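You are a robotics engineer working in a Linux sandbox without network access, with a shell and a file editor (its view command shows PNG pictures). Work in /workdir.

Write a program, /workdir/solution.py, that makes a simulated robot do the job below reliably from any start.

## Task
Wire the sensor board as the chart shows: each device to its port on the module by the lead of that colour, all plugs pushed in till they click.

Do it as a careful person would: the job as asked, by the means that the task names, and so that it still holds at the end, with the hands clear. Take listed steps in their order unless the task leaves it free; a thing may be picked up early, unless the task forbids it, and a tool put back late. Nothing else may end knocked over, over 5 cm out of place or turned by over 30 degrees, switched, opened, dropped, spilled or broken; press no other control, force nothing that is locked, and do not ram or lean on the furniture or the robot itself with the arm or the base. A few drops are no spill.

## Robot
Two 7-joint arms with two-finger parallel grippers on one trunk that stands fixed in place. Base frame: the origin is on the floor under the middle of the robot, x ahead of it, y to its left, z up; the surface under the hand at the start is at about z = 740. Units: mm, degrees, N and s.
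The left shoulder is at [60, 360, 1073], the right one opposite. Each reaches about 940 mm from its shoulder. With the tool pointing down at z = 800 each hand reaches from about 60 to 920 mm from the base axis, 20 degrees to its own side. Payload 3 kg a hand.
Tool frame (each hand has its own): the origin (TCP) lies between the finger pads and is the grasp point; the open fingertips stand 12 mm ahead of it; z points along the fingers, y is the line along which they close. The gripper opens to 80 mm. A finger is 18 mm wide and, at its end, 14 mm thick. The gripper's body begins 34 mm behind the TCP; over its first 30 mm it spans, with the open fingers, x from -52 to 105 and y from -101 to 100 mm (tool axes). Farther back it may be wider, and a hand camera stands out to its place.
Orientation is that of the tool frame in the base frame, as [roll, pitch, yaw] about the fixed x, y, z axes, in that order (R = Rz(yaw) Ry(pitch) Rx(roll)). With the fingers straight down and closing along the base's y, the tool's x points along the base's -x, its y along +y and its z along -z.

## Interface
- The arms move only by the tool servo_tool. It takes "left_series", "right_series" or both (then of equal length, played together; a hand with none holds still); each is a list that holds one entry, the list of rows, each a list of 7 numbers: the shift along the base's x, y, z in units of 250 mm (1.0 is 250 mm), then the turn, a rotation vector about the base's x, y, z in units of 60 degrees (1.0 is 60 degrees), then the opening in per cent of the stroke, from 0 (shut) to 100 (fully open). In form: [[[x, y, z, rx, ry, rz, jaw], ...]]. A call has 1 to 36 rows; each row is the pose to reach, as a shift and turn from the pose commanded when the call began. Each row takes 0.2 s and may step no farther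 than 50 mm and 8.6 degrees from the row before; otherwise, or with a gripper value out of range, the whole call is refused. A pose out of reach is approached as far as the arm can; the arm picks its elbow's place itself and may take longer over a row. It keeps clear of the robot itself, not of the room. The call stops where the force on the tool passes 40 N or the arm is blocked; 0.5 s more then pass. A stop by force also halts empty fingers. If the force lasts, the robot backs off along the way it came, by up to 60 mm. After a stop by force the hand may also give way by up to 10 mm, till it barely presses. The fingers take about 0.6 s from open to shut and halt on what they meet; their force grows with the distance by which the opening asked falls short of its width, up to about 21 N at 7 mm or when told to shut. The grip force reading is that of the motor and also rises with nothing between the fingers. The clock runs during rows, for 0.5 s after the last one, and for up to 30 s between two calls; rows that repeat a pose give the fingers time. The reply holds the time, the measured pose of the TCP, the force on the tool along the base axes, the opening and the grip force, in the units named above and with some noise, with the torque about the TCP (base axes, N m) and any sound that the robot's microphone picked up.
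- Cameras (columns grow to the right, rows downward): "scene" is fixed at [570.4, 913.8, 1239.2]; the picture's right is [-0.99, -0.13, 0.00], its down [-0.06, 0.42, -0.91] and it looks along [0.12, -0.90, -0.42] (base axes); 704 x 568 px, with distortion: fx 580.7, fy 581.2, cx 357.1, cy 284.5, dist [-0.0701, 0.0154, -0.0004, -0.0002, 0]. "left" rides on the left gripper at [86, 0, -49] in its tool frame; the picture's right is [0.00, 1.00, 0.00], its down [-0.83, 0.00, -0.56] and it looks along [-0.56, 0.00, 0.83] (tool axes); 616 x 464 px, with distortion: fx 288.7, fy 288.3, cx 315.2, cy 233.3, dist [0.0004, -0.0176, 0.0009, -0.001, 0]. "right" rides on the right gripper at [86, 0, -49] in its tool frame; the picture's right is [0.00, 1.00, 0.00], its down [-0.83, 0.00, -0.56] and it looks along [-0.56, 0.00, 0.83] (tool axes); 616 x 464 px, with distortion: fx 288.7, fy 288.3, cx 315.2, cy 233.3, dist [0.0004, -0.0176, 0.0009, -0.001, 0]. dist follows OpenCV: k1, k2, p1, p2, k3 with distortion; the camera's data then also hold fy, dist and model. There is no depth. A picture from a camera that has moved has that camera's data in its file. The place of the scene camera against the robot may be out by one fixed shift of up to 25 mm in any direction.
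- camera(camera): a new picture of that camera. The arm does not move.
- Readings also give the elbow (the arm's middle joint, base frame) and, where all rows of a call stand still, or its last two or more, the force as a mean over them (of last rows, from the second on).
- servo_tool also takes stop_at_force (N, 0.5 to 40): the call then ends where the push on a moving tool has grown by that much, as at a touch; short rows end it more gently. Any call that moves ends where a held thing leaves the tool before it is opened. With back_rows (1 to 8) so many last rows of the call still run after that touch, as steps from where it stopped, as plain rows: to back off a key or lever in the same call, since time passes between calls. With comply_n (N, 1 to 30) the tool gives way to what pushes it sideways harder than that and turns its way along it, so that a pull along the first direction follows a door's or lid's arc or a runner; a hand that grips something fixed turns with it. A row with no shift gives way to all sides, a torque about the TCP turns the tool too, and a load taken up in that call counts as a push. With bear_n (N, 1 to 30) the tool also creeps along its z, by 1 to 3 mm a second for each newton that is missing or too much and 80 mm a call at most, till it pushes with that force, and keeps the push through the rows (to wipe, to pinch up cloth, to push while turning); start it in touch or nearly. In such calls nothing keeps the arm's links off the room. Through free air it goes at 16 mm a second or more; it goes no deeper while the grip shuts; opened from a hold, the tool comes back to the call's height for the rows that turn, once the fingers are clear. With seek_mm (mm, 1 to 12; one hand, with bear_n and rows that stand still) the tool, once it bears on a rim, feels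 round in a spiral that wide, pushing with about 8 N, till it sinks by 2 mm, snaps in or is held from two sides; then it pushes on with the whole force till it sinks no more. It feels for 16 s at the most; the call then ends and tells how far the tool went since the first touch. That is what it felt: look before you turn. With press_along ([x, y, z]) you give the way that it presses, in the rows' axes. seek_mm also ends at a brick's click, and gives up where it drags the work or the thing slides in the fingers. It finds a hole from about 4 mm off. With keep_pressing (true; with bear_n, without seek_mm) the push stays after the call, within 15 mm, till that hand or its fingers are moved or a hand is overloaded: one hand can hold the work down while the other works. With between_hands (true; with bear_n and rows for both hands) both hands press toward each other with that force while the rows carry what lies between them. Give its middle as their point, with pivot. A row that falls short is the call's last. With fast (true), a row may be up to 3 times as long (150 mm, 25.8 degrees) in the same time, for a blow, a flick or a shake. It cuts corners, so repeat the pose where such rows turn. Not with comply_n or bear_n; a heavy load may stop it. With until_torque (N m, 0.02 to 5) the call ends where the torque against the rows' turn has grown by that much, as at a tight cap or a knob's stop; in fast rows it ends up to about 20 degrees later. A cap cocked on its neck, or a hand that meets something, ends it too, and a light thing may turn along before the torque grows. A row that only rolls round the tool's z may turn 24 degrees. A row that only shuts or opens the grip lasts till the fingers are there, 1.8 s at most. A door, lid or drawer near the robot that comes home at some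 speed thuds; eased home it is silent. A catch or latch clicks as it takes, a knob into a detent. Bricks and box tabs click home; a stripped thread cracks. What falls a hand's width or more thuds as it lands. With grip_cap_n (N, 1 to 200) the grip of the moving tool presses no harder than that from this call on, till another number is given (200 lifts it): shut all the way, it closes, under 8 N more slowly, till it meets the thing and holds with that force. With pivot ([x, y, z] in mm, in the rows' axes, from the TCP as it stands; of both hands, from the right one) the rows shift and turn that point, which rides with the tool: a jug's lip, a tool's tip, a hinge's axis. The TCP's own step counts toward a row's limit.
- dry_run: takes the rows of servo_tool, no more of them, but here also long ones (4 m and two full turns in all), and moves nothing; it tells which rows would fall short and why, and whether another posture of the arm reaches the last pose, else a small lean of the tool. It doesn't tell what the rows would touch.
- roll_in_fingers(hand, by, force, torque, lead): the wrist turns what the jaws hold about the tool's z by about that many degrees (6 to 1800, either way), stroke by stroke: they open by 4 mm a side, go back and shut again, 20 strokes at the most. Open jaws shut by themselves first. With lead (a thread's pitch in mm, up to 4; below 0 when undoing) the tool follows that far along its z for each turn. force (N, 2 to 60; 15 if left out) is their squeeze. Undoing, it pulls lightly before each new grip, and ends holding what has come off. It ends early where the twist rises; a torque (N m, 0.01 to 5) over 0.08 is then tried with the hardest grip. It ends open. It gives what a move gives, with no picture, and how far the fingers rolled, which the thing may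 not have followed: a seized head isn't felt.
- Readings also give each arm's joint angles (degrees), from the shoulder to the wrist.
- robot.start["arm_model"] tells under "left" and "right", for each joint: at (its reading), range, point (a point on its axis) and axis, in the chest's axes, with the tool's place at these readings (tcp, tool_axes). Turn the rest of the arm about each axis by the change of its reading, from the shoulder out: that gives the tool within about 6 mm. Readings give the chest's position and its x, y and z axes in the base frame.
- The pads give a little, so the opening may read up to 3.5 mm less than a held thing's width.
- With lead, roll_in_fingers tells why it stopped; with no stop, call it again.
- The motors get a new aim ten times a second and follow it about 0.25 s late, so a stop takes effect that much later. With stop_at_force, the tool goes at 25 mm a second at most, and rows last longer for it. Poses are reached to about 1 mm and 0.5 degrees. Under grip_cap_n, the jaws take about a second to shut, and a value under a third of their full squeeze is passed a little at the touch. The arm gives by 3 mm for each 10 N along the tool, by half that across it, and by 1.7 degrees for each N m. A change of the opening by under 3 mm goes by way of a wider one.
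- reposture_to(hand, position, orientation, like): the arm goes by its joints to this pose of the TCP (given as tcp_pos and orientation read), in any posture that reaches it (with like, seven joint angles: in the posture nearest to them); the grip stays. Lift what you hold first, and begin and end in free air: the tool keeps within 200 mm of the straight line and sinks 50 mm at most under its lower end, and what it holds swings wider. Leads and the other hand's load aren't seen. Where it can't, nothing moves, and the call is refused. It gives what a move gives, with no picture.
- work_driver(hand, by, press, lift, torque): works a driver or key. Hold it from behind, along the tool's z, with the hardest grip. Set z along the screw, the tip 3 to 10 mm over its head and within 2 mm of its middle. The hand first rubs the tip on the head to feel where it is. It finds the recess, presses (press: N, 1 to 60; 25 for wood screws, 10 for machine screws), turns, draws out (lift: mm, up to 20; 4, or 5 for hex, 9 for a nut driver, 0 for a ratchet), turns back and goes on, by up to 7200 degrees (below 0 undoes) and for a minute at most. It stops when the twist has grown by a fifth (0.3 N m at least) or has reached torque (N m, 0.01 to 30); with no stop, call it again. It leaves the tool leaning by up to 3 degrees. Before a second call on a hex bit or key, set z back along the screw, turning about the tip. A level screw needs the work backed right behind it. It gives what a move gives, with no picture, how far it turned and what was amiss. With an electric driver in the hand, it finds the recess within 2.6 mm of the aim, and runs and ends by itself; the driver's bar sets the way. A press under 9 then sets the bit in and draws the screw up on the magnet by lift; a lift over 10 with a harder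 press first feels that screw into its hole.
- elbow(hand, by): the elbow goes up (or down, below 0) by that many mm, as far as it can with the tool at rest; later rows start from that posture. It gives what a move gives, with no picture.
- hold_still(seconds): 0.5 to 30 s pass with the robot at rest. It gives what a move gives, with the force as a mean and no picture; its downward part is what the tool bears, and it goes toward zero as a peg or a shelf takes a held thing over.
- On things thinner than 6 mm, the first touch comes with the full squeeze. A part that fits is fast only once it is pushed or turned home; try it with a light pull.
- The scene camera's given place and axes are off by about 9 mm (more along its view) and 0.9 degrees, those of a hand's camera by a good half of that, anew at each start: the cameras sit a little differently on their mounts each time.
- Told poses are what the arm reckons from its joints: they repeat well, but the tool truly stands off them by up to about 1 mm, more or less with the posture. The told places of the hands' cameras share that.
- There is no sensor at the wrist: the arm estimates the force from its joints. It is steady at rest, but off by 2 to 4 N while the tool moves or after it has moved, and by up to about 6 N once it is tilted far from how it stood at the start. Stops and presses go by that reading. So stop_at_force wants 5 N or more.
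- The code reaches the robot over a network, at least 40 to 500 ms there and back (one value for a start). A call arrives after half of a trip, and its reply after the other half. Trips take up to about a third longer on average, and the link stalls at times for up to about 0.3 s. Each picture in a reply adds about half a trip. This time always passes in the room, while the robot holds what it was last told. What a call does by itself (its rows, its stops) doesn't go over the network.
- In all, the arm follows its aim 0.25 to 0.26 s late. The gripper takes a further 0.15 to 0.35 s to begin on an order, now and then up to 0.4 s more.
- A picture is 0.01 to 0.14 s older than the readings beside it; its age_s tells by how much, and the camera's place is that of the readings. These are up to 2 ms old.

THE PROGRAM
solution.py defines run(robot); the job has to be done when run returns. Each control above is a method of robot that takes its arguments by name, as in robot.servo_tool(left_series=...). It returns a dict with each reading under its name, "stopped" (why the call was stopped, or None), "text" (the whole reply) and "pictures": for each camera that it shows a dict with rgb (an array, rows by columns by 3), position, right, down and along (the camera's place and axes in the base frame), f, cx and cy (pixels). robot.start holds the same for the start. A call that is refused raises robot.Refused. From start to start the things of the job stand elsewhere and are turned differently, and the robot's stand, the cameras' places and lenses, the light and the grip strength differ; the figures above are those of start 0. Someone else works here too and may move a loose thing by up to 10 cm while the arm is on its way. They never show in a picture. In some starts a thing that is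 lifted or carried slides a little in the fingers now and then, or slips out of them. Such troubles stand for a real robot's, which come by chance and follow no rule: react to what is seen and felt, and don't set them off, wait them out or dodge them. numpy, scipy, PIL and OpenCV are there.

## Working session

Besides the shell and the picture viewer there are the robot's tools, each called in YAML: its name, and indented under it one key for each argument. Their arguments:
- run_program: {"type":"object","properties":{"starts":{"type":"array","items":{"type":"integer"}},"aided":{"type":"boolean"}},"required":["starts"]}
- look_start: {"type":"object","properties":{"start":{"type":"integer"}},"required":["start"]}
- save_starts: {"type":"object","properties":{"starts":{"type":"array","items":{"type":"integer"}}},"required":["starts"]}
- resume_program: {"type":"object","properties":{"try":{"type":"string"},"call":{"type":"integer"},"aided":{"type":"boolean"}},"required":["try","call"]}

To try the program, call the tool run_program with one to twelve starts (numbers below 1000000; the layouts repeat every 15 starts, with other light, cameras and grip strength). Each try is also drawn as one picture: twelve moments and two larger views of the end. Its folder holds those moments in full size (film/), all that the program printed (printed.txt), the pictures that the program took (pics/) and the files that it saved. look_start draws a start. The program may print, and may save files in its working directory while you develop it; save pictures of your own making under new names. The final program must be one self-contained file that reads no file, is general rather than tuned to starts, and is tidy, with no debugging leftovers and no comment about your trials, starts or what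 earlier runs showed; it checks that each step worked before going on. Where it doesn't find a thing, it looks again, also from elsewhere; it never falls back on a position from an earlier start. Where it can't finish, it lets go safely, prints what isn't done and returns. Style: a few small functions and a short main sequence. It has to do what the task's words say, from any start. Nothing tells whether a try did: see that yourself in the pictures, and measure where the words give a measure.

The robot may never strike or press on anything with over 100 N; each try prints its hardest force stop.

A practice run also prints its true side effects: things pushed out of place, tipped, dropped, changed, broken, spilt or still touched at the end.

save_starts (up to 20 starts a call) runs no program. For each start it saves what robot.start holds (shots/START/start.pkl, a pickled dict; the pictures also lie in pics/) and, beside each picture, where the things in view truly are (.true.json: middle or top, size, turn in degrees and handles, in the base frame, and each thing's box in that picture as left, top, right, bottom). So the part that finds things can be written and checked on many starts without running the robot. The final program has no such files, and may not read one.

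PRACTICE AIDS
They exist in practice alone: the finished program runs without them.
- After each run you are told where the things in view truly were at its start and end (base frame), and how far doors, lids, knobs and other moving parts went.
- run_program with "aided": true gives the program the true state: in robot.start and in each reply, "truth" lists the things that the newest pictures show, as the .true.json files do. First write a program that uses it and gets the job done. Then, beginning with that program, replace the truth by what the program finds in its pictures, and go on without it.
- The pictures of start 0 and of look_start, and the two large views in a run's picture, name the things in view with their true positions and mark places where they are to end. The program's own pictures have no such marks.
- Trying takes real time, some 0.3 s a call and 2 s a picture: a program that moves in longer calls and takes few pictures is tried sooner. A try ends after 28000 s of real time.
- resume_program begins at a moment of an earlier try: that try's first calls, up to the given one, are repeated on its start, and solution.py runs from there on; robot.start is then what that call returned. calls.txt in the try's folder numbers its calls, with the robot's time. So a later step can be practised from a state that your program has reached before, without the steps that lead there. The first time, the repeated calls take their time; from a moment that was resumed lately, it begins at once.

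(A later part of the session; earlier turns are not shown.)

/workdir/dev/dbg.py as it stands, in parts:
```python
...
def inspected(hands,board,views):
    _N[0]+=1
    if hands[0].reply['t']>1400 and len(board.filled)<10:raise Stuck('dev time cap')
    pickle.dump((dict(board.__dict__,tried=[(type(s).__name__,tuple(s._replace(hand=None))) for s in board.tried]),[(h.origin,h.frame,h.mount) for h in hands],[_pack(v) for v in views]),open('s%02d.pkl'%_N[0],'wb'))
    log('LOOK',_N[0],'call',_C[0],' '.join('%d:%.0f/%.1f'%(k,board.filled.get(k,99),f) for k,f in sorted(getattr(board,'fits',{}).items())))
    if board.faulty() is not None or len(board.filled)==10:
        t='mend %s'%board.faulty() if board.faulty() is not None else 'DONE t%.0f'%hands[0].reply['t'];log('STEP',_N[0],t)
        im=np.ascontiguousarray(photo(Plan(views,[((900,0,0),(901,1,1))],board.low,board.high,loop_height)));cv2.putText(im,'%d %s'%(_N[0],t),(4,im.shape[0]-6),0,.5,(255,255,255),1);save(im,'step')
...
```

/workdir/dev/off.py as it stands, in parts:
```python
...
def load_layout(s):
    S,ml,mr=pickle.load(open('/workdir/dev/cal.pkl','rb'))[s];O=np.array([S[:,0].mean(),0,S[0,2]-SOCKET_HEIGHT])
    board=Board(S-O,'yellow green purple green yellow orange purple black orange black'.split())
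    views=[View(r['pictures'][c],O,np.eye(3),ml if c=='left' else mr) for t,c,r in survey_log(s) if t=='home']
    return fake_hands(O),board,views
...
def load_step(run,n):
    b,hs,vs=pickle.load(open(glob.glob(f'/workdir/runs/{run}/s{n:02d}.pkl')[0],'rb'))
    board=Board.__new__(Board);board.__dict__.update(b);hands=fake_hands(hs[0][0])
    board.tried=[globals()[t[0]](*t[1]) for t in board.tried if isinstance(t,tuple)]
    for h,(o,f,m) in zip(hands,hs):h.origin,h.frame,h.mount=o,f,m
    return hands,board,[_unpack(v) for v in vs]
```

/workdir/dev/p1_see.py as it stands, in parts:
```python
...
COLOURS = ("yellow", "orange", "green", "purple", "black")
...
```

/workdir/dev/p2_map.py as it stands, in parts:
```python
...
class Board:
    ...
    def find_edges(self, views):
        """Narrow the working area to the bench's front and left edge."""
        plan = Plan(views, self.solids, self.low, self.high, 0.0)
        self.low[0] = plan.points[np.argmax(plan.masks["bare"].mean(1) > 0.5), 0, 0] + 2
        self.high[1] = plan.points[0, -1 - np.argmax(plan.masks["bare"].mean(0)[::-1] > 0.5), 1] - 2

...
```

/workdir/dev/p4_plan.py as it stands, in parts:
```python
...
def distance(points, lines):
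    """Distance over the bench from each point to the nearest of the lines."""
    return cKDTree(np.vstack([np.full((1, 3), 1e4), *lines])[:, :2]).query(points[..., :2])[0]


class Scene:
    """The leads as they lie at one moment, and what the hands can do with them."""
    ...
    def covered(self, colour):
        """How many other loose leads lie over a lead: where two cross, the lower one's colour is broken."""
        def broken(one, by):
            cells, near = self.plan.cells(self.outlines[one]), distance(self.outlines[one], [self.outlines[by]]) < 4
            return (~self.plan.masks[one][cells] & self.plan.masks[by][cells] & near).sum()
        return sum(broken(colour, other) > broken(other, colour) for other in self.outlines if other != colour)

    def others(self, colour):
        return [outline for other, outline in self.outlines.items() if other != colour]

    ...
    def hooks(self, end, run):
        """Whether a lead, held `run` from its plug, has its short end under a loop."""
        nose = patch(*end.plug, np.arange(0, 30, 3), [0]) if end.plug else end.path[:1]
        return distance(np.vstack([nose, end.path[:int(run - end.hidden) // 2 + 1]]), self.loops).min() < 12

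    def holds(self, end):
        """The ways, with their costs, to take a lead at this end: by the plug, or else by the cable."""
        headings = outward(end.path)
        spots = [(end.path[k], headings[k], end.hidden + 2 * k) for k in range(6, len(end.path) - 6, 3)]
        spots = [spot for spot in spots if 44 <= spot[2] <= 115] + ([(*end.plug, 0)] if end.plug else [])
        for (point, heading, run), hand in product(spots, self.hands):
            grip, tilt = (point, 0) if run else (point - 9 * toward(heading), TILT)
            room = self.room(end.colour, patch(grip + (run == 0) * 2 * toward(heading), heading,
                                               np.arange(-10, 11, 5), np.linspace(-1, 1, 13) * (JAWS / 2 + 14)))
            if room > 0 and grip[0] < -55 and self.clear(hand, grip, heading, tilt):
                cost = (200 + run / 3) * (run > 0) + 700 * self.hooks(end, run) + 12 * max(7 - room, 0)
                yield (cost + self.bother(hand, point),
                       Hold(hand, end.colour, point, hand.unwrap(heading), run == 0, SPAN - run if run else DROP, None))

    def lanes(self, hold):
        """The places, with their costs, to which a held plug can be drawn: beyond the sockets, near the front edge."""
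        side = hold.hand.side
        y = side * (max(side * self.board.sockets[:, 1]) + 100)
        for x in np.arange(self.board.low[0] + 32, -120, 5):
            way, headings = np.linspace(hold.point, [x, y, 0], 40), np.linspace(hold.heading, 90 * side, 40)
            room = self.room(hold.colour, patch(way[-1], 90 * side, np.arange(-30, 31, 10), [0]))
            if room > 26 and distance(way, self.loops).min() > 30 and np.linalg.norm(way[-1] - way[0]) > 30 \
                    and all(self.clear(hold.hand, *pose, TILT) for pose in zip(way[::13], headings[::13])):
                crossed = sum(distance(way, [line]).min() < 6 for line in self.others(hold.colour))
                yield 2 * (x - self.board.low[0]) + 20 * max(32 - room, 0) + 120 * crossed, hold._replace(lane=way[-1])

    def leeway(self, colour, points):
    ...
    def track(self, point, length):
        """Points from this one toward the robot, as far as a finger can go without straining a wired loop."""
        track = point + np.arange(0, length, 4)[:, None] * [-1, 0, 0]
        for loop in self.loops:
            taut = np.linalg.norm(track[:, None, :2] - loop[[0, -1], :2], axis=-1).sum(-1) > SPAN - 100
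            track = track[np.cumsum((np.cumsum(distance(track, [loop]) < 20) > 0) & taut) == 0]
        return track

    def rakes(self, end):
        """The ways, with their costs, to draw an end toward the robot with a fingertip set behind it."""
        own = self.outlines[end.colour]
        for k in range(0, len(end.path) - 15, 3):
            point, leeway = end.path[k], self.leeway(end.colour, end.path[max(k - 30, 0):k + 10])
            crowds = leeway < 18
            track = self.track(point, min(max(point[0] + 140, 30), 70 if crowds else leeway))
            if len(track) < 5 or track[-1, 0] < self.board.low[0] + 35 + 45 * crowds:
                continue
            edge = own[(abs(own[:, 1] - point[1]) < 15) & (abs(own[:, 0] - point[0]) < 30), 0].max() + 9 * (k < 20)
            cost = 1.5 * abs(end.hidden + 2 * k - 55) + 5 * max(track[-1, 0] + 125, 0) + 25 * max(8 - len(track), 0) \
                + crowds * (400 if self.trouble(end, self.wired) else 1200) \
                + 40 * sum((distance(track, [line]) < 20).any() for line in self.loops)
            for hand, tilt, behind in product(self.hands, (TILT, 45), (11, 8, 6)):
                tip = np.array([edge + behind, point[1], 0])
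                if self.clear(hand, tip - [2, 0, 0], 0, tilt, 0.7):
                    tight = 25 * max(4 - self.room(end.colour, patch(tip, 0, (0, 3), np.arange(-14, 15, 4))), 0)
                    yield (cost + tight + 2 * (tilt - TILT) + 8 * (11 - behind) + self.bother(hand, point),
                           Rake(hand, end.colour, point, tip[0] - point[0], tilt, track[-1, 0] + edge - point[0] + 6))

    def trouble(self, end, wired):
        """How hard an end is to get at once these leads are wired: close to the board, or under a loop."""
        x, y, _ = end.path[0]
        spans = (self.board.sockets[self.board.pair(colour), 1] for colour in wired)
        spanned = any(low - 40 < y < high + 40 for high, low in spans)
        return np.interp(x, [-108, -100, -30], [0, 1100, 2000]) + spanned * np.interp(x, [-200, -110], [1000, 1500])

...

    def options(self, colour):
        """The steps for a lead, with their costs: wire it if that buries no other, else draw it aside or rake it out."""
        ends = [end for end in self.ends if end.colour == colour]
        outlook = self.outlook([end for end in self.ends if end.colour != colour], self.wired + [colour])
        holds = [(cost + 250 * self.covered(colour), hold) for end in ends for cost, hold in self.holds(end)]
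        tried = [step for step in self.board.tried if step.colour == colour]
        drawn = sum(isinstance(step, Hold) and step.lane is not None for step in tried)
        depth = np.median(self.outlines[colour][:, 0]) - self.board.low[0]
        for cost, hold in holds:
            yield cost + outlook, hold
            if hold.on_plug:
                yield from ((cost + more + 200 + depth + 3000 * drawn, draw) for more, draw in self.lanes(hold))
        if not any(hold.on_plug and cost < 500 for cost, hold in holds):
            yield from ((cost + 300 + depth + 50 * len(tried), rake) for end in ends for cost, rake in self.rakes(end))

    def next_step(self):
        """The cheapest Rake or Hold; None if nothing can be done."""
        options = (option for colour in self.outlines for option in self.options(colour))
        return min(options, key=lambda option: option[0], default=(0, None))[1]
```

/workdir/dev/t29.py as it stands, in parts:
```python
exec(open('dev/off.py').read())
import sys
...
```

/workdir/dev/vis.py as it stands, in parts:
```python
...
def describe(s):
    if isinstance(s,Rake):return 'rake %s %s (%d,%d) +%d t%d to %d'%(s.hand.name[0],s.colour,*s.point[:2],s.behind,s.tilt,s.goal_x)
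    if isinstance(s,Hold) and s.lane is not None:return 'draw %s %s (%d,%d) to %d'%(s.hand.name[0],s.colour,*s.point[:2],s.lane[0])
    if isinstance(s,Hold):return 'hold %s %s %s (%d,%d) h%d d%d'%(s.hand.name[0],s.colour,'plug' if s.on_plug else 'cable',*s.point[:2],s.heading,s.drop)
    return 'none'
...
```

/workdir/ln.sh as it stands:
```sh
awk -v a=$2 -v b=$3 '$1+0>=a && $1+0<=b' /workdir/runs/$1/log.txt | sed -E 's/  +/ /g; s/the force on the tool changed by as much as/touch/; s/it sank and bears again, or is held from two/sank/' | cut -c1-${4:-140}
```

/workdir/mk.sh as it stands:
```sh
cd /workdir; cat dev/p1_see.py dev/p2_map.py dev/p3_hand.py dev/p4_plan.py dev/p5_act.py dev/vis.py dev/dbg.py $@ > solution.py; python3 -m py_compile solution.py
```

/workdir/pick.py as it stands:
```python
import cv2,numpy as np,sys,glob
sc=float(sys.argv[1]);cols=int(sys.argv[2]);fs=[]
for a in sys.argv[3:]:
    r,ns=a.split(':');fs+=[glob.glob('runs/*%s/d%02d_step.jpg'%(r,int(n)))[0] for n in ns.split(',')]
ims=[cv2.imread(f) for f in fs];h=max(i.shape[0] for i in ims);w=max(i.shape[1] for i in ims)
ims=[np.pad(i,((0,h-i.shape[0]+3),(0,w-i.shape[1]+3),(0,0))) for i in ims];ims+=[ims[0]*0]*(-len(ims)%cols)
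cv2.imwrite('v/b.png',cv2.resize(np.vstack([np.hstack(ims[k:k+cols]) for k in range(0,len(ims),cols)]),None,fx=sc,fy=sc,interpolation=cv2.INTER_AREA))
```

run_program:
  starts: [0,1,4,5,6,8,11,13]

```text
start 0: the program ran to its end; ended at 351 s after 166 calls; force stops 0; side effects: none; picture: runs/024_start0/film.png
truly, at the start (base frame, mm): yellow lead middle [762.0, 215.0, 743.0]; yellow plug middle [797.0, 444.0, 747.0], turned 158.0 degrees; yellow plug middle [708.0, -11.0, 747.0], turned 155.0 degrees; green lead middle [557.0, 108.0, 743.0]; green plug middle [560.0, 340.0, 747.0], turned 166.0 degrees; green plug middle [553.0, -124.0, 747.0], turned 165.0 degrees; purple lead middle [758.0, 74.0, 744.0]; purple plug middle [727.0, 304.0, 747.0], turned 13.0 degrees; purple plug middle [756.0, -158.0, 747.0], turned 179.0 degrees; orange lead middle [601.0, 20.0, 743.0]; orange plug middle [601.0, 252.0, 747.0], turned 155.0 degrees; orange plug middle [599.0, -213.0, 747.0], turned 167.0 degrees; black lead middle [647.0, 84.0, 743.0]; black plug middle [660.0, 316.0, 747.0], turned 164.0 degrees; black plug middle [633.0, -148.0, 747.0], turned 162.0 degrees
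truly, at the end (base frame, mm): yellow lead middle [654.0, 222.0, 743.0]; yellow plug middle [676.0, 447.0, 747.0], turned -18.0 degrees; yellow plug middle [663.0, -6.0, 748.0], turned 173.0 degrees; green lead middle [551.0, -86.0, 743.0]; green plug middle [554.0, 147.0, 748.0], turned 4.0 degrees; green plug middle [549.0, -319.0, 747.0], turned 163.0 degrees; purple lead middle [659.0, -89.0, 746.0]; purple plug middle [658.0, 142.0, 747.0], turned 10.0 degrees; purple plug middle [629.0, -319.0, 748.0], turned 173.0 degrees; orange lead middle [568.0, 241.0, 743.0]; orange plug middle [552.0, 473.0, 747.0], turned 158.0 degrees; orange plug middle [588.0, 9.0, 748.0], turned 160.0 degrees; black lead middle [611.0, -87.0, 743.0]; black plug middle [639.0, 144.0, 747.0], turned 11.0 degrees; black plug middle [590.0, -318.0, 747.0], turned 165.0 degrees
Not done (staging done); leads not wired: yellow, orange, green, purple, black

start 1: the program ran to its end; ended at 310 s after 158 calls; force stops 1, the hardest at 40 N; side effects: none; picture: runs/024_start1/film.png
truly, at the start (base frame, mm): yellow lead middle [740.0, 16.0, 743.0]; yellow plug middle [736.0, 248.0, 747.0], turned 156.0 degrees; yellow plug middle [742.0, -217.0, 747.0], turned 168.0 degrees; green lead middle [615.0, 198.0, 744.0]; green plug middle [672.0, 422.0, 747.0], turned 151.0 degrees; green plug middle [543.0, -23.0, 747.0], turned -180.0 degrees; purple lead middle [629.0, 122.0, 744.0]; purple plug middle [617.0, 353.0, 747.0], turned 5.0 degrees; purple plug middle [626.0, -111.0, 747.0], turned -179.0 degrees; orange lead middle [586.0, 23.0, 743.0]; orange plug middle [588.0, 254.0, 747.0], turned 141.0 degrees; orange plug middle [594.0, -210.0, 747.0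], turned 163.0 degrees; black lead middle [698.0, 123.0, 743.0]; black plug middle [721.0, 355.0, 747.0], turned 162.0 degrees; black plug middle [674.0, -108.0, 747.0], turned 160.0 degrees
truly, at the end (base frame, mm): yellow lead middle [668.0, 8.0, 745.0]; yellow plug middle [717.0, 236.0, 748.0], turned 172.0 degrees; yellow plug middle [614.0, -218.0, 748.0], turned -16.0 degrees; green lead middle [603.0, 205.0, 744.0]; green plug middle [632.0, 434.0, 748.0], turned 31.0 degrees; green plug middle [546.0, -21.0, 748.0], turned 89.0 degrees; purple lead middle [580.0, 246.0, 745.0]; purple plug middle [548.0, 477.0, 748.0], turned 8.0 degrees; purple plug middle [599.0, 15.0, 748.0], turned -174.0 degrees; orange lead middle [568.0, 22.0, 743.0]; orange plug middle [568.0, 254.0, 748.0], turned 4.0 degrees; orange plug middle [559.0, -209.0, 748.0], turned -171.0 degrees; black lead middle [592.0, -93.0, 743.0]; black plug middle [671.0, 120.0, 748.0], turned 49.0 degrees; black plug middle [588.0, -319.0, 748.0], turned 157.0 degrees
Not done (staging done); leads not wired: yellow, orange, green, purple, black

start 4: the program ran to its end; ended at 278 s after 151 calls; force stops 0; side effects: none; picture: runs/024_start4/film.png
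truly, at the start (base frame, mm): yellow lead middle [743.0, 58.0, 743.0]; yellow plug middle [754.0, 290.0, 747.0], turned 152.0 degrees; yellow plug middle [731.0, -175.0, 747.0], turned 165.0 degrees; green lead middle [545.0, 85.0, 743.0]; green plug middle [549.0, 317.0, 747.0], turned 166.0 degrees; green plug middle [539.0, -148.0, 747.0], turned 165.0 degrees; purple lead middle [637.0, 135.0, 743.0]; purple plug middle [653.0, 367.0, 747.0], turned 147.0 degrees; purple plug middle [619.0, -97.0, 747.0], turned 161.0 degrees; orange lead middle [639.0, -82.0, 743.0]; orange plug middle [657.0, 150.0, 747.0], turned 140.0 degrees; orange plug middle [630.0, -314.0, 747.0], turned 161.0 degrees; black lead middle [672.0, 21.0, 743.0]; black plug middle [671.0, 254.0, 747.0], turned 167.0 degrees; black plug middle [672.0, -211.0, 747.0], turned 166.0 degrees
truly, at the end (base frame, mm): yellow lead middle [697.0, 52.0, 743.0]; yellow plug middle [762.0, 275.0, 748.0], turned 19.0 degrees; yellow plug middle [644.0, -174.0, 748.0], turned 135.0 degrees; green lead middle [549.0, -87.0, 743.0]; green plug middle [546.0, 146.0, 748.0], turned 30.0 degrees; green plug middle [550.0, -319.0, 748.0], turned 156.0 degrees; purple lead middle [582.0, 243.0, 743.0]; purple plug middle [552.0, 474.0, 748.0], turned 35.0 degrees; purple plug middle [615.0, 13.0, 748.0], turned 161.0 degrees; orange lead middle [614.0, -89.0, 743.0]; orange plug middle [632.0, 143.0, 748.0], turned 69.0 degrees; orange plug middle [590.0, -320.0, 747.0], turned 165.0 degrees; black lead middle [625.0, 244.0, 743.0]; black plug middle [595.0, 475.0, 748.0], turned 6.0 degrees; black plug middle [657.0, 13.0, 748.0], turned 156.0 degrees
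Not done (staging done); leads not wired: yellow, orange, green, purple, black

start 5: the program ran to its end; ended at 322 s after 180 calls; force stops 0; side effects: none; picture: runs/024_start5/film.png
truly, at the start (base frame, mm): yellow lead middle [709.0, 5.0, 743.0]; yellow plug middle [710.0, 237.0, 747.0], turned 155.0 degrees; yellow plug middle [706.0, -228.0, 747.0], turned 167.0 degrees; green lead middle [674.0, 122.0, 743.0]; green plug middle [666.0, 354.0, 747.0], turned 169.0 degrees; green plug middle [681.0, -111.0, 747.0], turned 168.0 degrees; purple lead middle [742.0, 112.0, 743.0]; purple plug middle [724.0, 344.0, 747.0], turned 160.0 degrees; purple plug middle [759.0, -120.0, 747.0], turned 172.0 degrees; orange lead middle [600.0, 30.0, 743.0]; orange plug middle [596.0, 262.0, 747.0], turned 156.0 degrees; orange plug middle [602.0, -203.0, 747.0], turned 168.0 degrees; black lead middle [649.0, 28.0, 743.0]; black plug middle [661.0, 260.0, 747.0], turned 164.0 degrees; black plug middle [636.0, -205.0, 747.0], turned 163.0 degrees
truly, at the end (base frame, mm): yellow lead middle [646.0, -91.0, 743.0]; yellow plug middle [682.0, 138.0, 748.0], turned 166.0 degrees; yellow plug middle [597.0, -319.0, 748.0], turned 168.0 degrees; green lead middle [613.0, 240.0, 743.0]; green plug middle [591.0, 471.0, 748.0], turned 35.0 degrees; green plug middle [636.0, 8.0, 748.0], turned 159.0 degrees; purple lead middle [705.0, 114.0, 743.0]; purple plug middle [625.0, 332.0, 748.0], turned 19.0 degrees; purple plug middle [765.0, -110.0, 748.0], turned 180.0 degrees; orange lead middle [568.0, 238.0, 743.0]; orange plug middle [551.0, 470.0, 748.0], turned 33.0 degrees; orange plug middle [589.0, 6.0, 748.0], turned 148.0 degrees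; black lead middle [583.0, -85.0, 743.0]; black plug middle [613.0, 145.0, 748.0], turned 69.0 degrees; black plug middle [551.0, -316.0, 748.0], turned 148.0 degrees
Not done (staging done); leads not wired: yellow, orange, green, purple, black

start 6: the program ran to its end; ended at 413 s after 216 calls; force stops 0; side effects: none; picture: runs/024_start6/film.png
truly, at the start (base frame, mm): yellow lead middle [716.0, 38.0, 743.0]; yellow plug middle [714.0, 271.0, 747.0], turned 147.0 degrees; yellow plug middle [726.0, -194.0, 747.0], turned 165.0 degrees; green lead middle [601.0, 160.0, 745.0]; green plug middle [576.0, 382.0, 747.0], turned 177.0 degrees; green plug middle [735.0, -5.0, 751.0], turned 55.0 degrees; purple lead middle [740.0, 153.0, 750.0]; purple plug middle [716.0, 384.0, 747.0], turned 5.0 degrees; purple plug middle [719.0, -74.0, 750.0], turned 172.0 degrees; orange lead middle [585.0, 26.0, 744.0]; orange plug middle [660.0, 242.0, 747.0], turned 140.0 degrees; orange plug middle [566.0, -203.0, 747.0], turned 175.0 degrees; black lead middle [736.0, -51.0, 744.0]; black plug middle [725.0, 181.0, 747.0], turned 177.0 degrees; black plug middle [757.0, -283.0, 747.0], turned 2.0 degrees
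truly, at the end (base frame, mm): yellow lead middle [649.0, 27.0, 743.0]; yellow plug middle [601.0, 250.0, 748.0], turned 23.0 degrees; yellow plug middle [623.0, -200.0, 748.0], turned 162.0 degrees; green lead middle [588.0, 163.0, 744.0]; green plug middle [589.0, 378.0, 748.0], turned 121.0 degrees; green plug middle [714.0, -11.0, 752.0], turned -174.0 degrees; purple lead middle [608.0, 244.0, 749.0]; purple plug middle [576.0, 472.0, 748.0], turned 1.0 degrees; purple plug middle [637.0, 14.0, 748.0], turned -176.0 degrees; orange lead middle [578.0, -88.0, 744.0]; orange plug middle [609.0, 142.0, 748.0], turned -20.0 degrees; orange plug middle [556.0, -320.0, 748.0], turned 174.0 degrees; black lead middle [698.0, -59.0, 743.0]; black plug middle [696.0, 169.0, 748.0], turned 100.0 degrees; black plug middle [652.0, -286.0, 747.0], turned 155.0 degrees
Not done (staging done); leads not wired: yellow, orange, green, purple, black

start 8: the program ran to its end; ended at 361 s after 193 calls; force stops 0; side effects: none; picture: runs/024_start8/film.png
truly, at the start (base frame, mm): yellow lead middle [754.0, 160.0, 743.0]; yellow plug middle [759.0, 392.0, 747.0], turned 154.0 degrees; yellow plug middle [748.0, -73.0, 747.0], turned 166.0 degrees; green lead middle [558.0, 119.0, 743.0]; green plug middle [545.0, 352.0, 747.0], turned 170.0 degrees; green plug middle [569.0, -113.0, 747.0], turned 169.0 degrees; purple lead middle [643.0, 133.0, 743.0]; purple plug middle [664.0, 365.0, 747.0], turned 147.0 degrees; purple plug middle [621.0, -98.0, 747.0], turned 163.0 degrees; orange lead middle [719.0, 79.0, 743.0]; orange plug middle [721.0, 311.0, 747.0], turned 152.0 degrees; orange plug middle [715.0, -154.0, 747.0], turned -80.0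 degrees; black lead middle [702.0, -34.0, 743.0]; black plug middle [665.0, 195.0, 747.0], turned 172.0 degrees; black plug middle [743.0, -263.0, 747.0], turned 174.0 degrees; thumb nut middle [610.0, -495.0, 753.0], turned -90.0 degrees
truly, at the end (base frame, mm): yellow lead middle [676.0, 161.0, 743.0]; yellow plug middle [660.0, 393.0, 748.0], turned 4.0 degrees; yellow plug middle [667.0, -71.0, 748.0], turned 175.0 degrees; green lead middle [550.0, -85.0, 743.0]; green plug middle [549.0, 148.0, 748.0], turned 33.0 degrees; green plug middle [548.0, -318.0, 747.0], turned 162.0 degrees; purple lead middle [608.0, -87.0, 743.0]; purple plug middle [634.0, 144.0, 747.0], turned 171.0 degrees; purple plug middle [589.0, -319.0, 748.0], turned 141.0 degrees; orange lead middle [628.0, 240.0, 745.0]; orange plug middle [552.0, 457.0, 748.0], turned 23.0 degrees; orange plug middle [642.0, 12.0, 748.0], turned 174.0 degrees; black lead middle [642.0, -88.0, 743.0]; black plug middle [650.0, 144.0, 747.0], turned 125.0 degrees; black plug middle [629.0, -320.0, 747.0], turned 168.0 degrees
Not done (staging done); leads not wired: yellow, orange, green, purple, black

start 11: the program ran to its end; ended at 337 s after 204 calls; force stops 1, the hardest at 40 N; side effects: none; picture: runs/024_start11/film.png
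truly, at the start (base frame, mm): yellow lead middle [717.0, -15.0, 745.0]; yellow plug middle [740.0, 214.0, 747.0], turned 171.0 degrees; yellow plug middle [717.0, -244.0, 747.0], turned -6.0 degrees; green lead middle [559.0, 85.0, 743.0]; green plug middle [562.0, 317.0, 747.0], turned 167.0 degrees; green plug middle [556.0, -148.0, 747.0], turned 165.0 degrees; purple lead middle [721.0, 204.0, 745.0]; purple plug middle [688.0, 434.0, 747.0], turned 50.0 degrees; purple plug middle [756.0, -26.0, 747.0], turned -68.0 degrees; orange lead middle [580.0, -4.0, 743.0]; orange plug middle [590.0, 228.0, 747.0], turned 153.0 degrees; orange plug middle [569.0, -236.0, 747.0], turned 165.0 degrees; black lead middle [709.0, -89.0, 743.0]; black plug middle [758.0, 134.0, 747.0], turned 169.0 degrees; black plug middle [659.0, -314.0, 747.0], turned 164.0 degrees; thumb nut middle [610.0, -495.0, 753.0], turned -90.0 degrees
truly, at the end (base frame, mm): yellow lead middle [701.0, -16.0, 744.0]; yellow plug middle [740.0, 213.0, 748.0], turned -2.0 degrees; yellow plug middle [656.0, -244.0, 747.0], turned 16.0 degrees; green lead middle [552.0, 241.0, 743.0]; green plug middle [550.0, 474.0, 747.0], turned 166.0 degrees; green plug middle [555.0, 8.0, 748.0], turned 155.0 degrees; purple lead middle [663.0, 239.0, 743.0]; purple plug middle [592.0, 461.0, 748.0], turned 150.0 degrees; purple plug middle [737.0, 19.0, 748.0], turned 6.0 degrees; orange lead middle [565.0, -86.0, 743.0]; orange plug middle [585.0, 145.0, 748.0], turned 25.0 degrees; orange plug middle [552.0, -319.0, 748.0], turned 155.0 degrees; black lead middle [666.0, -98.0, 743.0]; black plug middle [757.0, 116.0, 748.0], turned -23.0 degrees; black plug middle [595.0, -319.0, 748.0], turned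 168.0 degrees
Not done (staging done); leads not wired: yellow, orange, green, purple, black

start 13: the program ran to its end; ended at 484 s after 236 calls; force stops 0; side effects: none; picture: runs/024_start13/film.png
truly, at the start (base frame, mm): yellow lead middle [730.0, 175.0, 743.0]; yellow plug middle [749.0, 406.0, 747.0], turned 160.0 degrees; yellow plug middle [716.0, -56.0, 747.0], turned 168.0 degrees; green lead middle [627.0, 178.0, 743.0]; green plug middle [680.0, 404.0, 747.0], turned 161.0 degrees; green plug middle [556.0, -43.0, 747.0], turned 148.0 degrees; purple lead middle [735.0, 94.0, 744.0]; purple plug middle [719.0, 326.0, 747.0], turned 0.0 degrees; purple plug middle [751.0, -138.0, 747.0], turned -174.0 degrees; orange lead middle [607.0, -33.0, 744.0]; orange plug middle [581.0, 197.0, 747.0], turned 9.0 degrees; orange plug middle [595.0, -264.0, 747.0], turned 173.0 degrees; black lead middle [765.0, -75.0, 743.0]; black plug middle [742.0, 156.0, 747.0], turned 169.0 degrees; black plug middle [794.0, -306.0, 747.0], turned 169.0 degrees
truly, at the end (base frame, mm): yellow lead middle [620.0, -94.0, 743.0]; yellow plug middle [626.0, 138.0, 748.0], turned -178.0 degrees; yellow plug middle [593.0, -325.0, 748.0], turned 163.0 degrees; green lead middle [573.0, -88.0, 743.0]; green plug middle [597.0, 143.0, 748.0], turned -5.0 degrees; green plug middle [549.0, -319.0, 748.0], turned 151.0 degrees; purple lead middle [598.0, 203.0, 743.0]; purple plug middle [542.0, 429.0, 748.0], turned 30.0 degrees; purple plug middle [647.0, -24.0, 748.0], turned -169.0 degrees; orange lead middle [566.0, 96.0, 744.0]; orange plug middle [559.0, 328.0, 748.0], turned -2.0 degrees; orange plug middle [586.0, -136.0, 748.0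], turned -180.0 degrees; black lead middle [671.0, -73.0, 743.0]; black plug middle [680.0, 156.0, 748.0], turned 114.0 degrees; black plug middle [728.0, -289.0, 748.0], turned -152.0 degrees
Not done (staging done); leads not wired: yellow, orange, green, purple, black
```

```bash
cd /workdir; python3 lg.py '024*' | cut -c1-130 | tr '\n' '|' | sed 's/024_/\n024_/g'; python3 pick.py 0.4 4 024_start0:2,3,4,5,6,7,8 024_start1:1,2,3,4,5,6,7 024_start6:2,3,4,5,6,7,8,9,10,11 024_start13:1,2,3,4,5,6,7,8,9,10,11,12 2>&1 | tail -2
```

```text
024_start0 [chart 10 ygpgyopbob]|1 draw r green (-212,-125) to -215:|2 draw l orange (-163,253) to -215:|3 draw r black (-131,-148) to -175:|4 rake r purple (-7,-107):|5 draw r purple (-133,-155) to -135:|6 rake l yellow (-8,265):|7 rake l yellow (-67,369):|8 hold l yellow plug (-87,454):|
024_start1 [chart 10 ygpgyopbob]|1 draw l purple (-148,357) to -216:|2 rake r black (-85,-53):|3 draw r black (-128,-105) to -176:|4 rake r orange (-170,-179):|5 rake r orange (-179,-100):|6 rake l green (-103,378): passed122l|7 rake r yellow (-23,-179):|8 hold r yellow plug (-153,-221):|
024_start11 [chart 10 ygpgyopbob]|1 draw l green (-203,320) to -214:|2 draw r orange (-196,-241) to -214:|3 rake r black (-100,-267):|4 rake l purple (-70,386):|5 draw l purple (-143,439) to -174:|6 rake r black (-122,-266):|7 rake r black (-126,-233):|8 rake r black (-124,-191): passed154r|9 rake r yellow (-52,-201):|10 rake r yellow (-94,-241):|11 hold r orange plug (-214,-326):|
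024_start13 [chart 10 ygpgyopbob]|1 draw l orange (-183,195) to -215:|2 rake r yellow (-45,-2):|3 draw r green (-209,-39) to -215:|4 rake l purple (-43,267):|5 draw l purple (-149,325) to -215:|6 draw r yellow (-128,-52) to -175:|7 rake l black (-19,100):|8 rake l yellow (-106,83):|9 rake r black (-67,42):|10 rake r black (-36,-111):|11 rake r black (-56,-184):|12 rake r black (-68,-221):|13 hold r black cable (-88,-220):|
024_start4 [chart 10 ygpgyopbob]|1 draw r green (-225,-150) to -215:|2 draw l purple (-111,369) to -215:|3 rake l black (-94,205):|4 draw l black (-142,251) to -170:|5 draw r orange (-129,-323) to -175:|6 rake r yellow (-29,-111):|7 hold r yellow plug (-121,-176):|
024_start5 [chart 10 ygpgyopbob]|1 draw l orange (-168,263) to -214:|2 rake l green (-97,309):|3 draw r black (-126,-207) to -214:|4 rake r yellow (-56,-178):|5 draw r yellow (-159,-221) to -169:|6 draw l green (-139,353) to -174:|7 rake l purple (-39,339):|8 rake l purple (-50,297):|9 hold l purple cable (-119,284):|
024_start6 [chart 10 ygpgyopbob]|1 draw r orange (-198,-207) to -215:|2 rake l purple (-42,340):|3 rake l yellow (-84,207):|4 rake l yellow (-122,208):|5 draw l purple (-160,350) to -185:|6 rake r yellow (-40,-110):|7 rake r yellow (-111,-92):|8 rake r yellow (-108,-73):|9 rake l green (-183,129):|10 rake r black (-11,-186):|11 rake r black (-82,-256):|12 hold r orange plug (-209,-327):|
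024_start8 [chart 10 ygpgyopbob]|1 draw r green (-195,-113) to -215:|2 draw r purple (-143,-98) to -175:|3 rake l orange (-44,264):|4 rake r black (-21,-257):|5 draw l orange (-158,303) to -215:|6 rake r black (-34,-181):|7 draw r black (-108,-269) to -135:|8 rake r yellow (-15,-18):|9 rake l yellow (-5,340):|10 hold l yellow plug (-106,397):|
```

View /workdir/v/b.png

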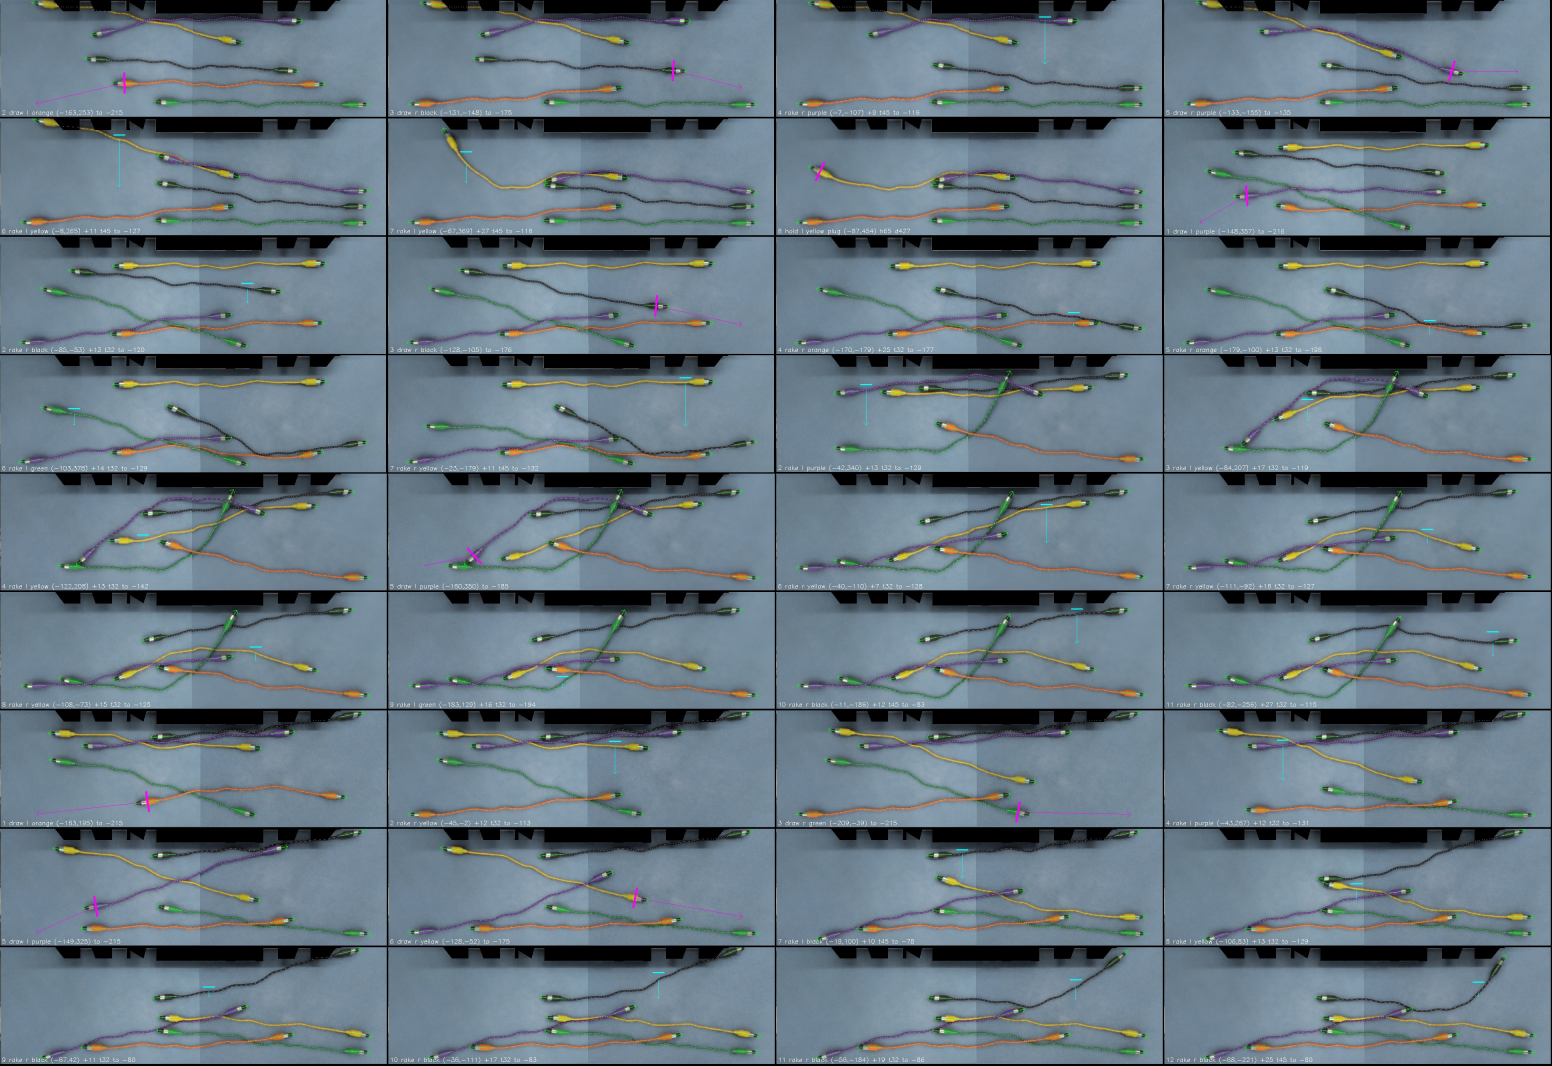

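```bash
cd /workdir; sh ln.sh 024_start1 118 126 170; sh ln.sh 024_start11 150 157 170;  sh ln.sh 023_start50 158 165 170; sh ln.sh 024_start0 38 52 170
```

```text
 119 l [-90.5 379.9 120.2] h0 E1.0 F [ 0 -2 1] g0.0 q [ -63 47 57 121 -102 24 -111] 
 120 l [-90. 378. 36.3] h0 E1.3 F [-1 -2 0] g0.0 q [ -58 58 51 116 -118 26 -102] 
 121 l [-90.9 379.2 32.7] h0 E0.8 F [ 0 -1 1] g0.0 q [ -58 58 50 116 -117 26 -102] 
 122 l [-90.8 379.1 14.9] h0 E3.9 F [ 0 -2 0] g14.0 q [ -57 60 49 114 -120 26 -101] the force on the tool passed its limit at 40 
 123 l [-90.7 378.9 16.3] h0 E0.7 F [ 0 -2 -1] g0.0 q [ -57 60 49 114 -120 26 -101] 
 124 l [-131.4 379.1 16.1] h0 E0.9 F [ 2 -1 0] g0.0 q [ -61 57 50 121 -127 26 -94] 
 125 l [-119.3 378.9 41.3] h0 E0.3 F [ 0 -1 -1] g0.0 q [ -61 54 51 121 -121 25 -98] 
 126 l [-119.7 379.6 164.1] h0 E1.2 F [-1 -1 0] g0.0 q [ -69 37 61 129 -95 20 -113] 
 151 r [-109.5 -191.2 119.8] h0 E0.2 F [-2 1 -1] g0.0 q [-36 40 50 121 -99 28 -91] 
 152 r [-108.4 -192. 37.2] h-1 E1.4 F [ 0 2 -1] g0.0 q [ -31 51 45 115 -113 31 -82] 
 153 r [-109.9 -191.2 31.7] h-0 E0.4 F [ 1 1 -2] g0.0 q [ -31 52 45 115 -114 31 -81] 
 154 r [-109.7 -191.4 15.9] h-0 E5.0 F [1 2 0] g0.0 q [ -30 54 44 114 -118 32 -79] the force on the tool passed its limit at 40 
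 155 r [-110. -191.4 17.1] h-0 E0.6 F [ 0 1 -2] g0.0 q [ -30 54 44 114 -118 31 -79] 
 156 r [-144. -191.3 17.5] h-0 E0.2 F [ 2 3 -2] g0.0 q [ -31 50 44 120 -120 32 -74] 
 157 r [-132.3 -191.1 42.3] h-0 E0.4 F [-1 2 -3] g0.0 q [ -33 48 46 120 -115 31 -78] 
 159 l [-158.7 297.1 118.8] h0 E1.3 F [0 2 0] g0.0 q [ -58 37 58 132 -110 24 -91] 
 160 l [-158.4 297.1 37.2] h0 E0.4 F [1 2 0] g0.0 q [ -53 50 52 128 -125 30 -83] 
 161 l [-157.5 297. 32.2] h-0 E0.8 F [-1 1 0] g0.0 q [ -53 51 51 127 -126 30 -83] 
 162 l [-157.3 296.5 14.4] h-0 E3.5 F [1 0 0] g0.0 q [ -52 54 50 126 -129 31 -82] the force on the tool passed its limit at 40 
 163 l [-157.4 296.5 15.7] h-0 E0.6 F [ 1 0 -1] g0.0 q [ -52 54 50 126 -128 31 -82] 
 164 l [-190.6 297.5 15.8] h-0 E0.9 F [2 0 0] g0.0 q [ -54 51 51 131 -133 32 -77] 
 165 l [-178.8 296.7 40.9] h-0 E0.8 F [-1 0 -2] g0.0 q [ -55 48 53 131 -127 30 -80] 
 38 l [-215.2 380.2 234.9] h-0 E0.3 F [-2 1 2] g79.9 q [-109 31 97 148 -83 20 -123] 
 39 r [-212.9 -81.8 164.1] h-89 E1.5 F [ 4 -1 -2] g22.4 q [ -8 39 53 105 -53 84 -23] 
 41 r [-211.3 -114.3 165.6] h-91 E1.4 F [ 3 -1 0] g22.4 q [-12 36 53 109 -52 82 -24] 
 42 r [-211.3 -115.8 33.1] h-91 E0.3 F [2 0 0] g22.4 q [ -6 50 44 106 -62 75 -17] 
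 43 r [-211.5 -116.4 15.1] h-91 E4.2 F [ 2 -1 0] g22.4 q [ -5 52 43 106 -63 74 -16] touch 
 44 r [-211.5 -116.4 15.6] h-91 E0.2 F [ 2 -1 -1] g22.4 q [ -5 52 43 106 -63 74 -16] 
 45 r [-211.6 -116.4 15.6] h-91 E0.1 F [ 2 -1 0] g13.9 q [ -5 52 42 106 -63 74 -15] 
 46 r [-211.2 -116.6 37.7] h-91 E0.5 F [3 0 0] g13.9 q [ -6 50 44 107 -61 75 -17] 
 47 r [-215.5 -311.1 39. ] h-90 E0.7 F [ 3 -2 -1] g13.9 q [-27 37 40 126 -70 60 -25] 
 48 r [-215.7 -310.8 16.3] h-90 E0.4 F [ 4 -2 0] g13.9 q [-25 40 38 125 -72 59 -23] 
 49 r [-215.7 -310.9 16.3] h-90 E0.1 F [ 4 -2 -1] g28.2 q [-25 40 38 125 -72 59 -23] 
 50 r [-230.7 -311.1 95.4] h-90 E0.9 F [ 4 -1 0] g28.2 q [-32 26 46 132 -62 59 -30] 
 51 r [-230.4 -311.6 165.5] h-90 E0.8 F [ 3 -3 -1] g28.2 q [-37 14 52 134 -50 60 -40] 
 52 both [-215.3 259.8 235.2] h-0 E0.4 g79.9 F[-2 1 0] [-214.8 -99.4 235.3] h-0 E0.7 g28.2 F[ 5 0 -1] 
```

```bash
cd /workdir; python3 - <<'EOF'
def sub(f,a,b):
    s=open(f).read();assert s.count(a)==1,(f,a,s.count(a));open(f,'w').write(s.replace(a,b))
P4='dev/p4_plan.py'
sub(P4,"""                crossed = sum(distance(way, [line]).min() < 6 for line in self.others(hold.colour))
                yield 2 * (x - self.board.low[0]) + 20 * max(32 - room, 0) + 120 * crossed, hold._replace(lane=way[-1])
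""","""                hindered = sum(distance(way, [end.path]).min() < 6 or distance(way[4:], [end.path[:1]]).min() < 34
                               for end in self.ends if end.colour != hold.colour)
                yield 2 * (x - self.board.low[0]) + 20 * max(32 - room, 0) + 100 * hindered, hold._replace(lane=way[-1])
""")
sub(P4,"min(max(point[0] + 140, 30), 70 if crowds else leeway)","min(max(point[0] + 130, 30), 70 if crowds else 0.9 * leeway)")
sub(P4,"5 * max(track[-1, 0] + 125, 0)","4 * max(track[-1, 0] + 120, 0)")
sub(P4,"[0, 1100, 2000]) + spanned * np.interp(x, [-200, -110], [1000, 1500])","[0, 2200, 3200]) + spanned * np.interp(x, [-200, -110], [2200, 2800])")
s=open(P4).read()
a=s.index("    def options(self, colour):");b=s.index("    def next_step")
s=s[:a]+'''    def options(self, colour):
        """The steps for a lead, with their costs: wire it if that buries no other, else draw it aside, else rake it out."""
        ends = [end for end in self.ends if end.colour == colour]
        outlook = self.outlook([end for end in self.ends if end.colour != colour], self.wired + [colour])
        holds = [(cost + 150 * self.covered(colour), hold) for end in ends for cost, hold in self.holds(end)]
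        tried = [step for step in self.board.tried if step.colour == colour]
        drawn = sum(isinstance(step, Hold) and step.lane is not None for step in tried)
        aside = drawn and any(self.trouble(end, COLOURS) == 0 for end in ends)
        depth = np.median(self.outlines[colour][:, 0]) - self.board.low[0]
        for cost, hold in holds:
            yield cost + outlook, hold
            if hold.on_plug and not aside:
                yield from ((cost + more + 400 + depth + 400 * drawn, draw) for more, draw in self.lanes(hold))
        if not any(hold.on_plug and cost < 700 for cost, hold in holds):
            base = 1200 if all(self.trouble(end, self.wired) for end in ends) else 1800
            yield from ((cost + base + depth + 50 * len(tried), rake) for end in ends for cost, rake in self.rakes(end))

'''+s[b:]
s=s.replace("+ 700 * self.hooks(end, run)","+ 1500 * self.hooks(end, run)")
open(P4,'w').write(s)
EOF
cat > dev/t30.py <<'EOF'
exec(open('dev/off.py').read())
import sys
for a in sys.argv[1:]:
    r,ns=a.split(':')
    for n in ns.split(','):
        H,B,V=load_layout(int(n)) if r=='L' else load_step(r,int(n))
        if r=='L':B.find_edges(V)
        S=Scene(H,B,V);best={}
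        for c in S.outlines:
            for cost,s in S.options(c):
                k=tuple(describe(s).split()[:3])
                if cost<best.get(k,(1e9,))[0]:best[k]=(cost,describe(s))
        print(r,n,'cov',{c[0]:int(S.covered(c)) for c in S.outlines});print('   '+' | '.join('%d %s'%(c,d[:d.index(')')+1]) for c,d in sorted(best.values())[:6]))
EOF
python3 dev/t30.py L:1,6,13 024_start1:2,3,4 024_start6:2,3,6,7 024_start11:3,4,6,7,9 024_start13:2,8
```

```text
L 1 cov {'y': 0, 'o': 1, 'g': 1, 'p': 0, 'b': 0}
   572 draw l purple (-148,357) | 684 draw l orange (-177,255) | 684 draw r orange (-170,-213) | 708 draw r green (-223,-22) | 785 draw r purple (-138,-111) | 1487 rake r yellow (-23,-179)
L 6 cov {'y': 2, 'o': 0, 'g': 2, 'p': 0, 'b': 3}
   516 draw r orange (-198,-206) | 586 draw l orange (-103,243) | 827 draw l green (-188,385) | 1619 rake r yellow (-38,-180) | 1725 rake l yellow (-52,129) | 1854 rake l black (-41,126)
L 13 cov {'y': 1, 'o': 0, 'g': 1, 'p': 0, 'b': 0}
   544 draw l orange (-183,195) | 544 draw r orange (-171,-271) | 721 draw r green (-210,-42) | 1462 rake r yellow (-46,-2) | 1580 rake l yellow (-45,9) | 1961 rake l purple (-42,267)
024_start1 2 cov {'y': 0, 'o': 1, 'g': 1, 'p': 0, 'b': 0}
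   679 draw r orange (-171,-213) | 699 draw r green (-220,-22) | 1377 rake r black (-85,-53) | 1483 rake r yellow (-24,-179) | 1616 rake l black (-63,170) | 1943 rake l yellow (-27,195)
024_start1 3 cov {'y': 0, 'o': 1, 'g': 1, 'p': 0, 'b': 0}
   679 draw r orange (-171,-213) | 699 draw r green (-220,-21) | 745 draw r black (-128,-105) | 1483 rake r yellow (-23,-179) | 1874 rake l yellow (-29,76) | 5400 hold r black plug (-128,-105)
024_start1 4 cov {'y': 0, 'o': 2, 'g': 1, 'p': 0, 'b': 0}
   1259 draw r green (-220,-21) | 1524 rake r yellow (-23,-185) | 1569 rake l yellow (-29,195) | 1893 rake r orange (-170,-179) | 2037 rake l orange (-184,113) | 3350 hold r green plug (-220,-21)
024_start6 2 cov {'y': 2, 'o': 0, 'g': 2, 'p': 0, 'b': 3}
   826 draw l green (-189,388) | 1426 rake l purple (-42,340) | 1434 rake l yellow (-52,224) | 1639 rake r yellow (-38,-185) | 1850 rake l black (-42,126) | 1941 rake r black (-44,60)
024_start6 3 cov {'y': 2, 'o': 0, 'g': 2, 'p': 0, 'b': 2}
   763 draw l purple (-159,348) | 1399 rake l yellow (-84,207) | 1622 rake r yellow (-38,-179) | 1816 rake l black (-50,125) | 1923 rake r black (-47,65) | 2175 rake l green (-183,128)
024_start6 6 cov {'y': 2, 'o': 0, 'g': 2, 'p': 0, 'b': 1}
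   1809 rake l black (-61,124) | 1904 rake r black (-51,77) | 2176 rake r yellow (-40,-110) | 2233 rake l green (-182,126) | 2281 rake r green (-71,14) | 2561 rake l yellow (-54,-34)
024_start6 7 cov {'y': 2, 'o': 1, 'g': 2, 'p': 0, 'b': 1}
   977 draw r yellow (-140,-195) | 1654 rake r black (-10,-186) | 1809 rake l black (-61,123) | 2240 rake l green (-181,126) | 2281 rake r green (-70,14) | 3200 hold l purple plug (-189,480)
024_start11 3 cov {'y': 1, 'o': 0, 'g': 0, 'p': 0, 'b': 2}
   1019 draw r black (-105,-320) | 1423 rake l purple (-70,386) | 1537 rake l yellow (-47,73) | 1554 rake r yellow (-47,73) | 2154 rake r purple (-18,51) | 6042 hold r black plug (-105,-320)
024_start11 4 cov {'y': 1, 'o': 0, 'g': 0, 'p': 0, 'b': 2}
   1030 draw r black (-138,-319) | 1423 rake l purple (-70,386) | 1561 rake l yellow (-46,61) | 1562 rake r yellow (-47,55) | 2059 rake r purple (-16,27) | 5542 hold l green plug (-214,481)
024_start11 6 cov {'y': 1, 'o': 0, 'g': 0, 'p': 0, 'b': 2}
   1028 draw r black (-139,-317) | 1624 rake r yellow (-49,31) | 1668 rake l yellow (-49,31) | 3028 hold l green plug (-214,481) | 3028 hold l purple plug (-174,482) | 3028 hold r orange plug (-213,-326)
024_start11 7 cov {'y': 1, 'o': 0, 'g': 0, 'p': 0, 'b': 2}
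   1112 draw r black (-156,-316) | 1663 rake r yellow (-42,-253) | 1743 rake l yellow (-50,25) | 3028 hold l green plug (-215,481) | 3028 hold l purple plug (-174,482) | 3028 hold r orange plug (-214,-326)
024_start11 9 cov {'y': 1, 'o': 0, 'g': 0, 'p': 0, 'b': 2}
   1049 draw r black (-168,-324) | 1537 rake r yellow (-52,-201) | 1854 rake l yellow (-58,13) | 3028 hold l purple plug (-174,470) | 3028 hold r orange plug (-213,-326) | 3062 hold l green plug (-214,481)
024_start13 2 cov {'y': 1, 'o': 0, 'g': 1, 'p': 0, 'b': 0}
   718 draw r green (-209,-39) | 1435 rake r yellow (-45,-2) | 1555 rake l yellow (-44,9) | 1986 rake l purple (-43,267) | 2030 rake l black (-20,106) | 2110 rake r black (-17,94)
024_start13 8 cov {'y': 2, 'o': 1, 'g': 2, 'p': 0, 'b': 0}
   1793 rake r black (-22,-110) | 1858 rake l black (-79,93) | 2919 hold l orange cable (-197,219) | 3200 hold l purple plug (-224,434) | 3500 hold r green plug (-216,-327) | 3500 hold r yellow plug (-176,-326)
```

```bash
cd /workdir; sed -i "s/hands\[0\].reply\['t'\]>1400/hands[0].reply['t']>1600/" dev/dbg.py; sh mk.sh
```

```text
(no output)
```

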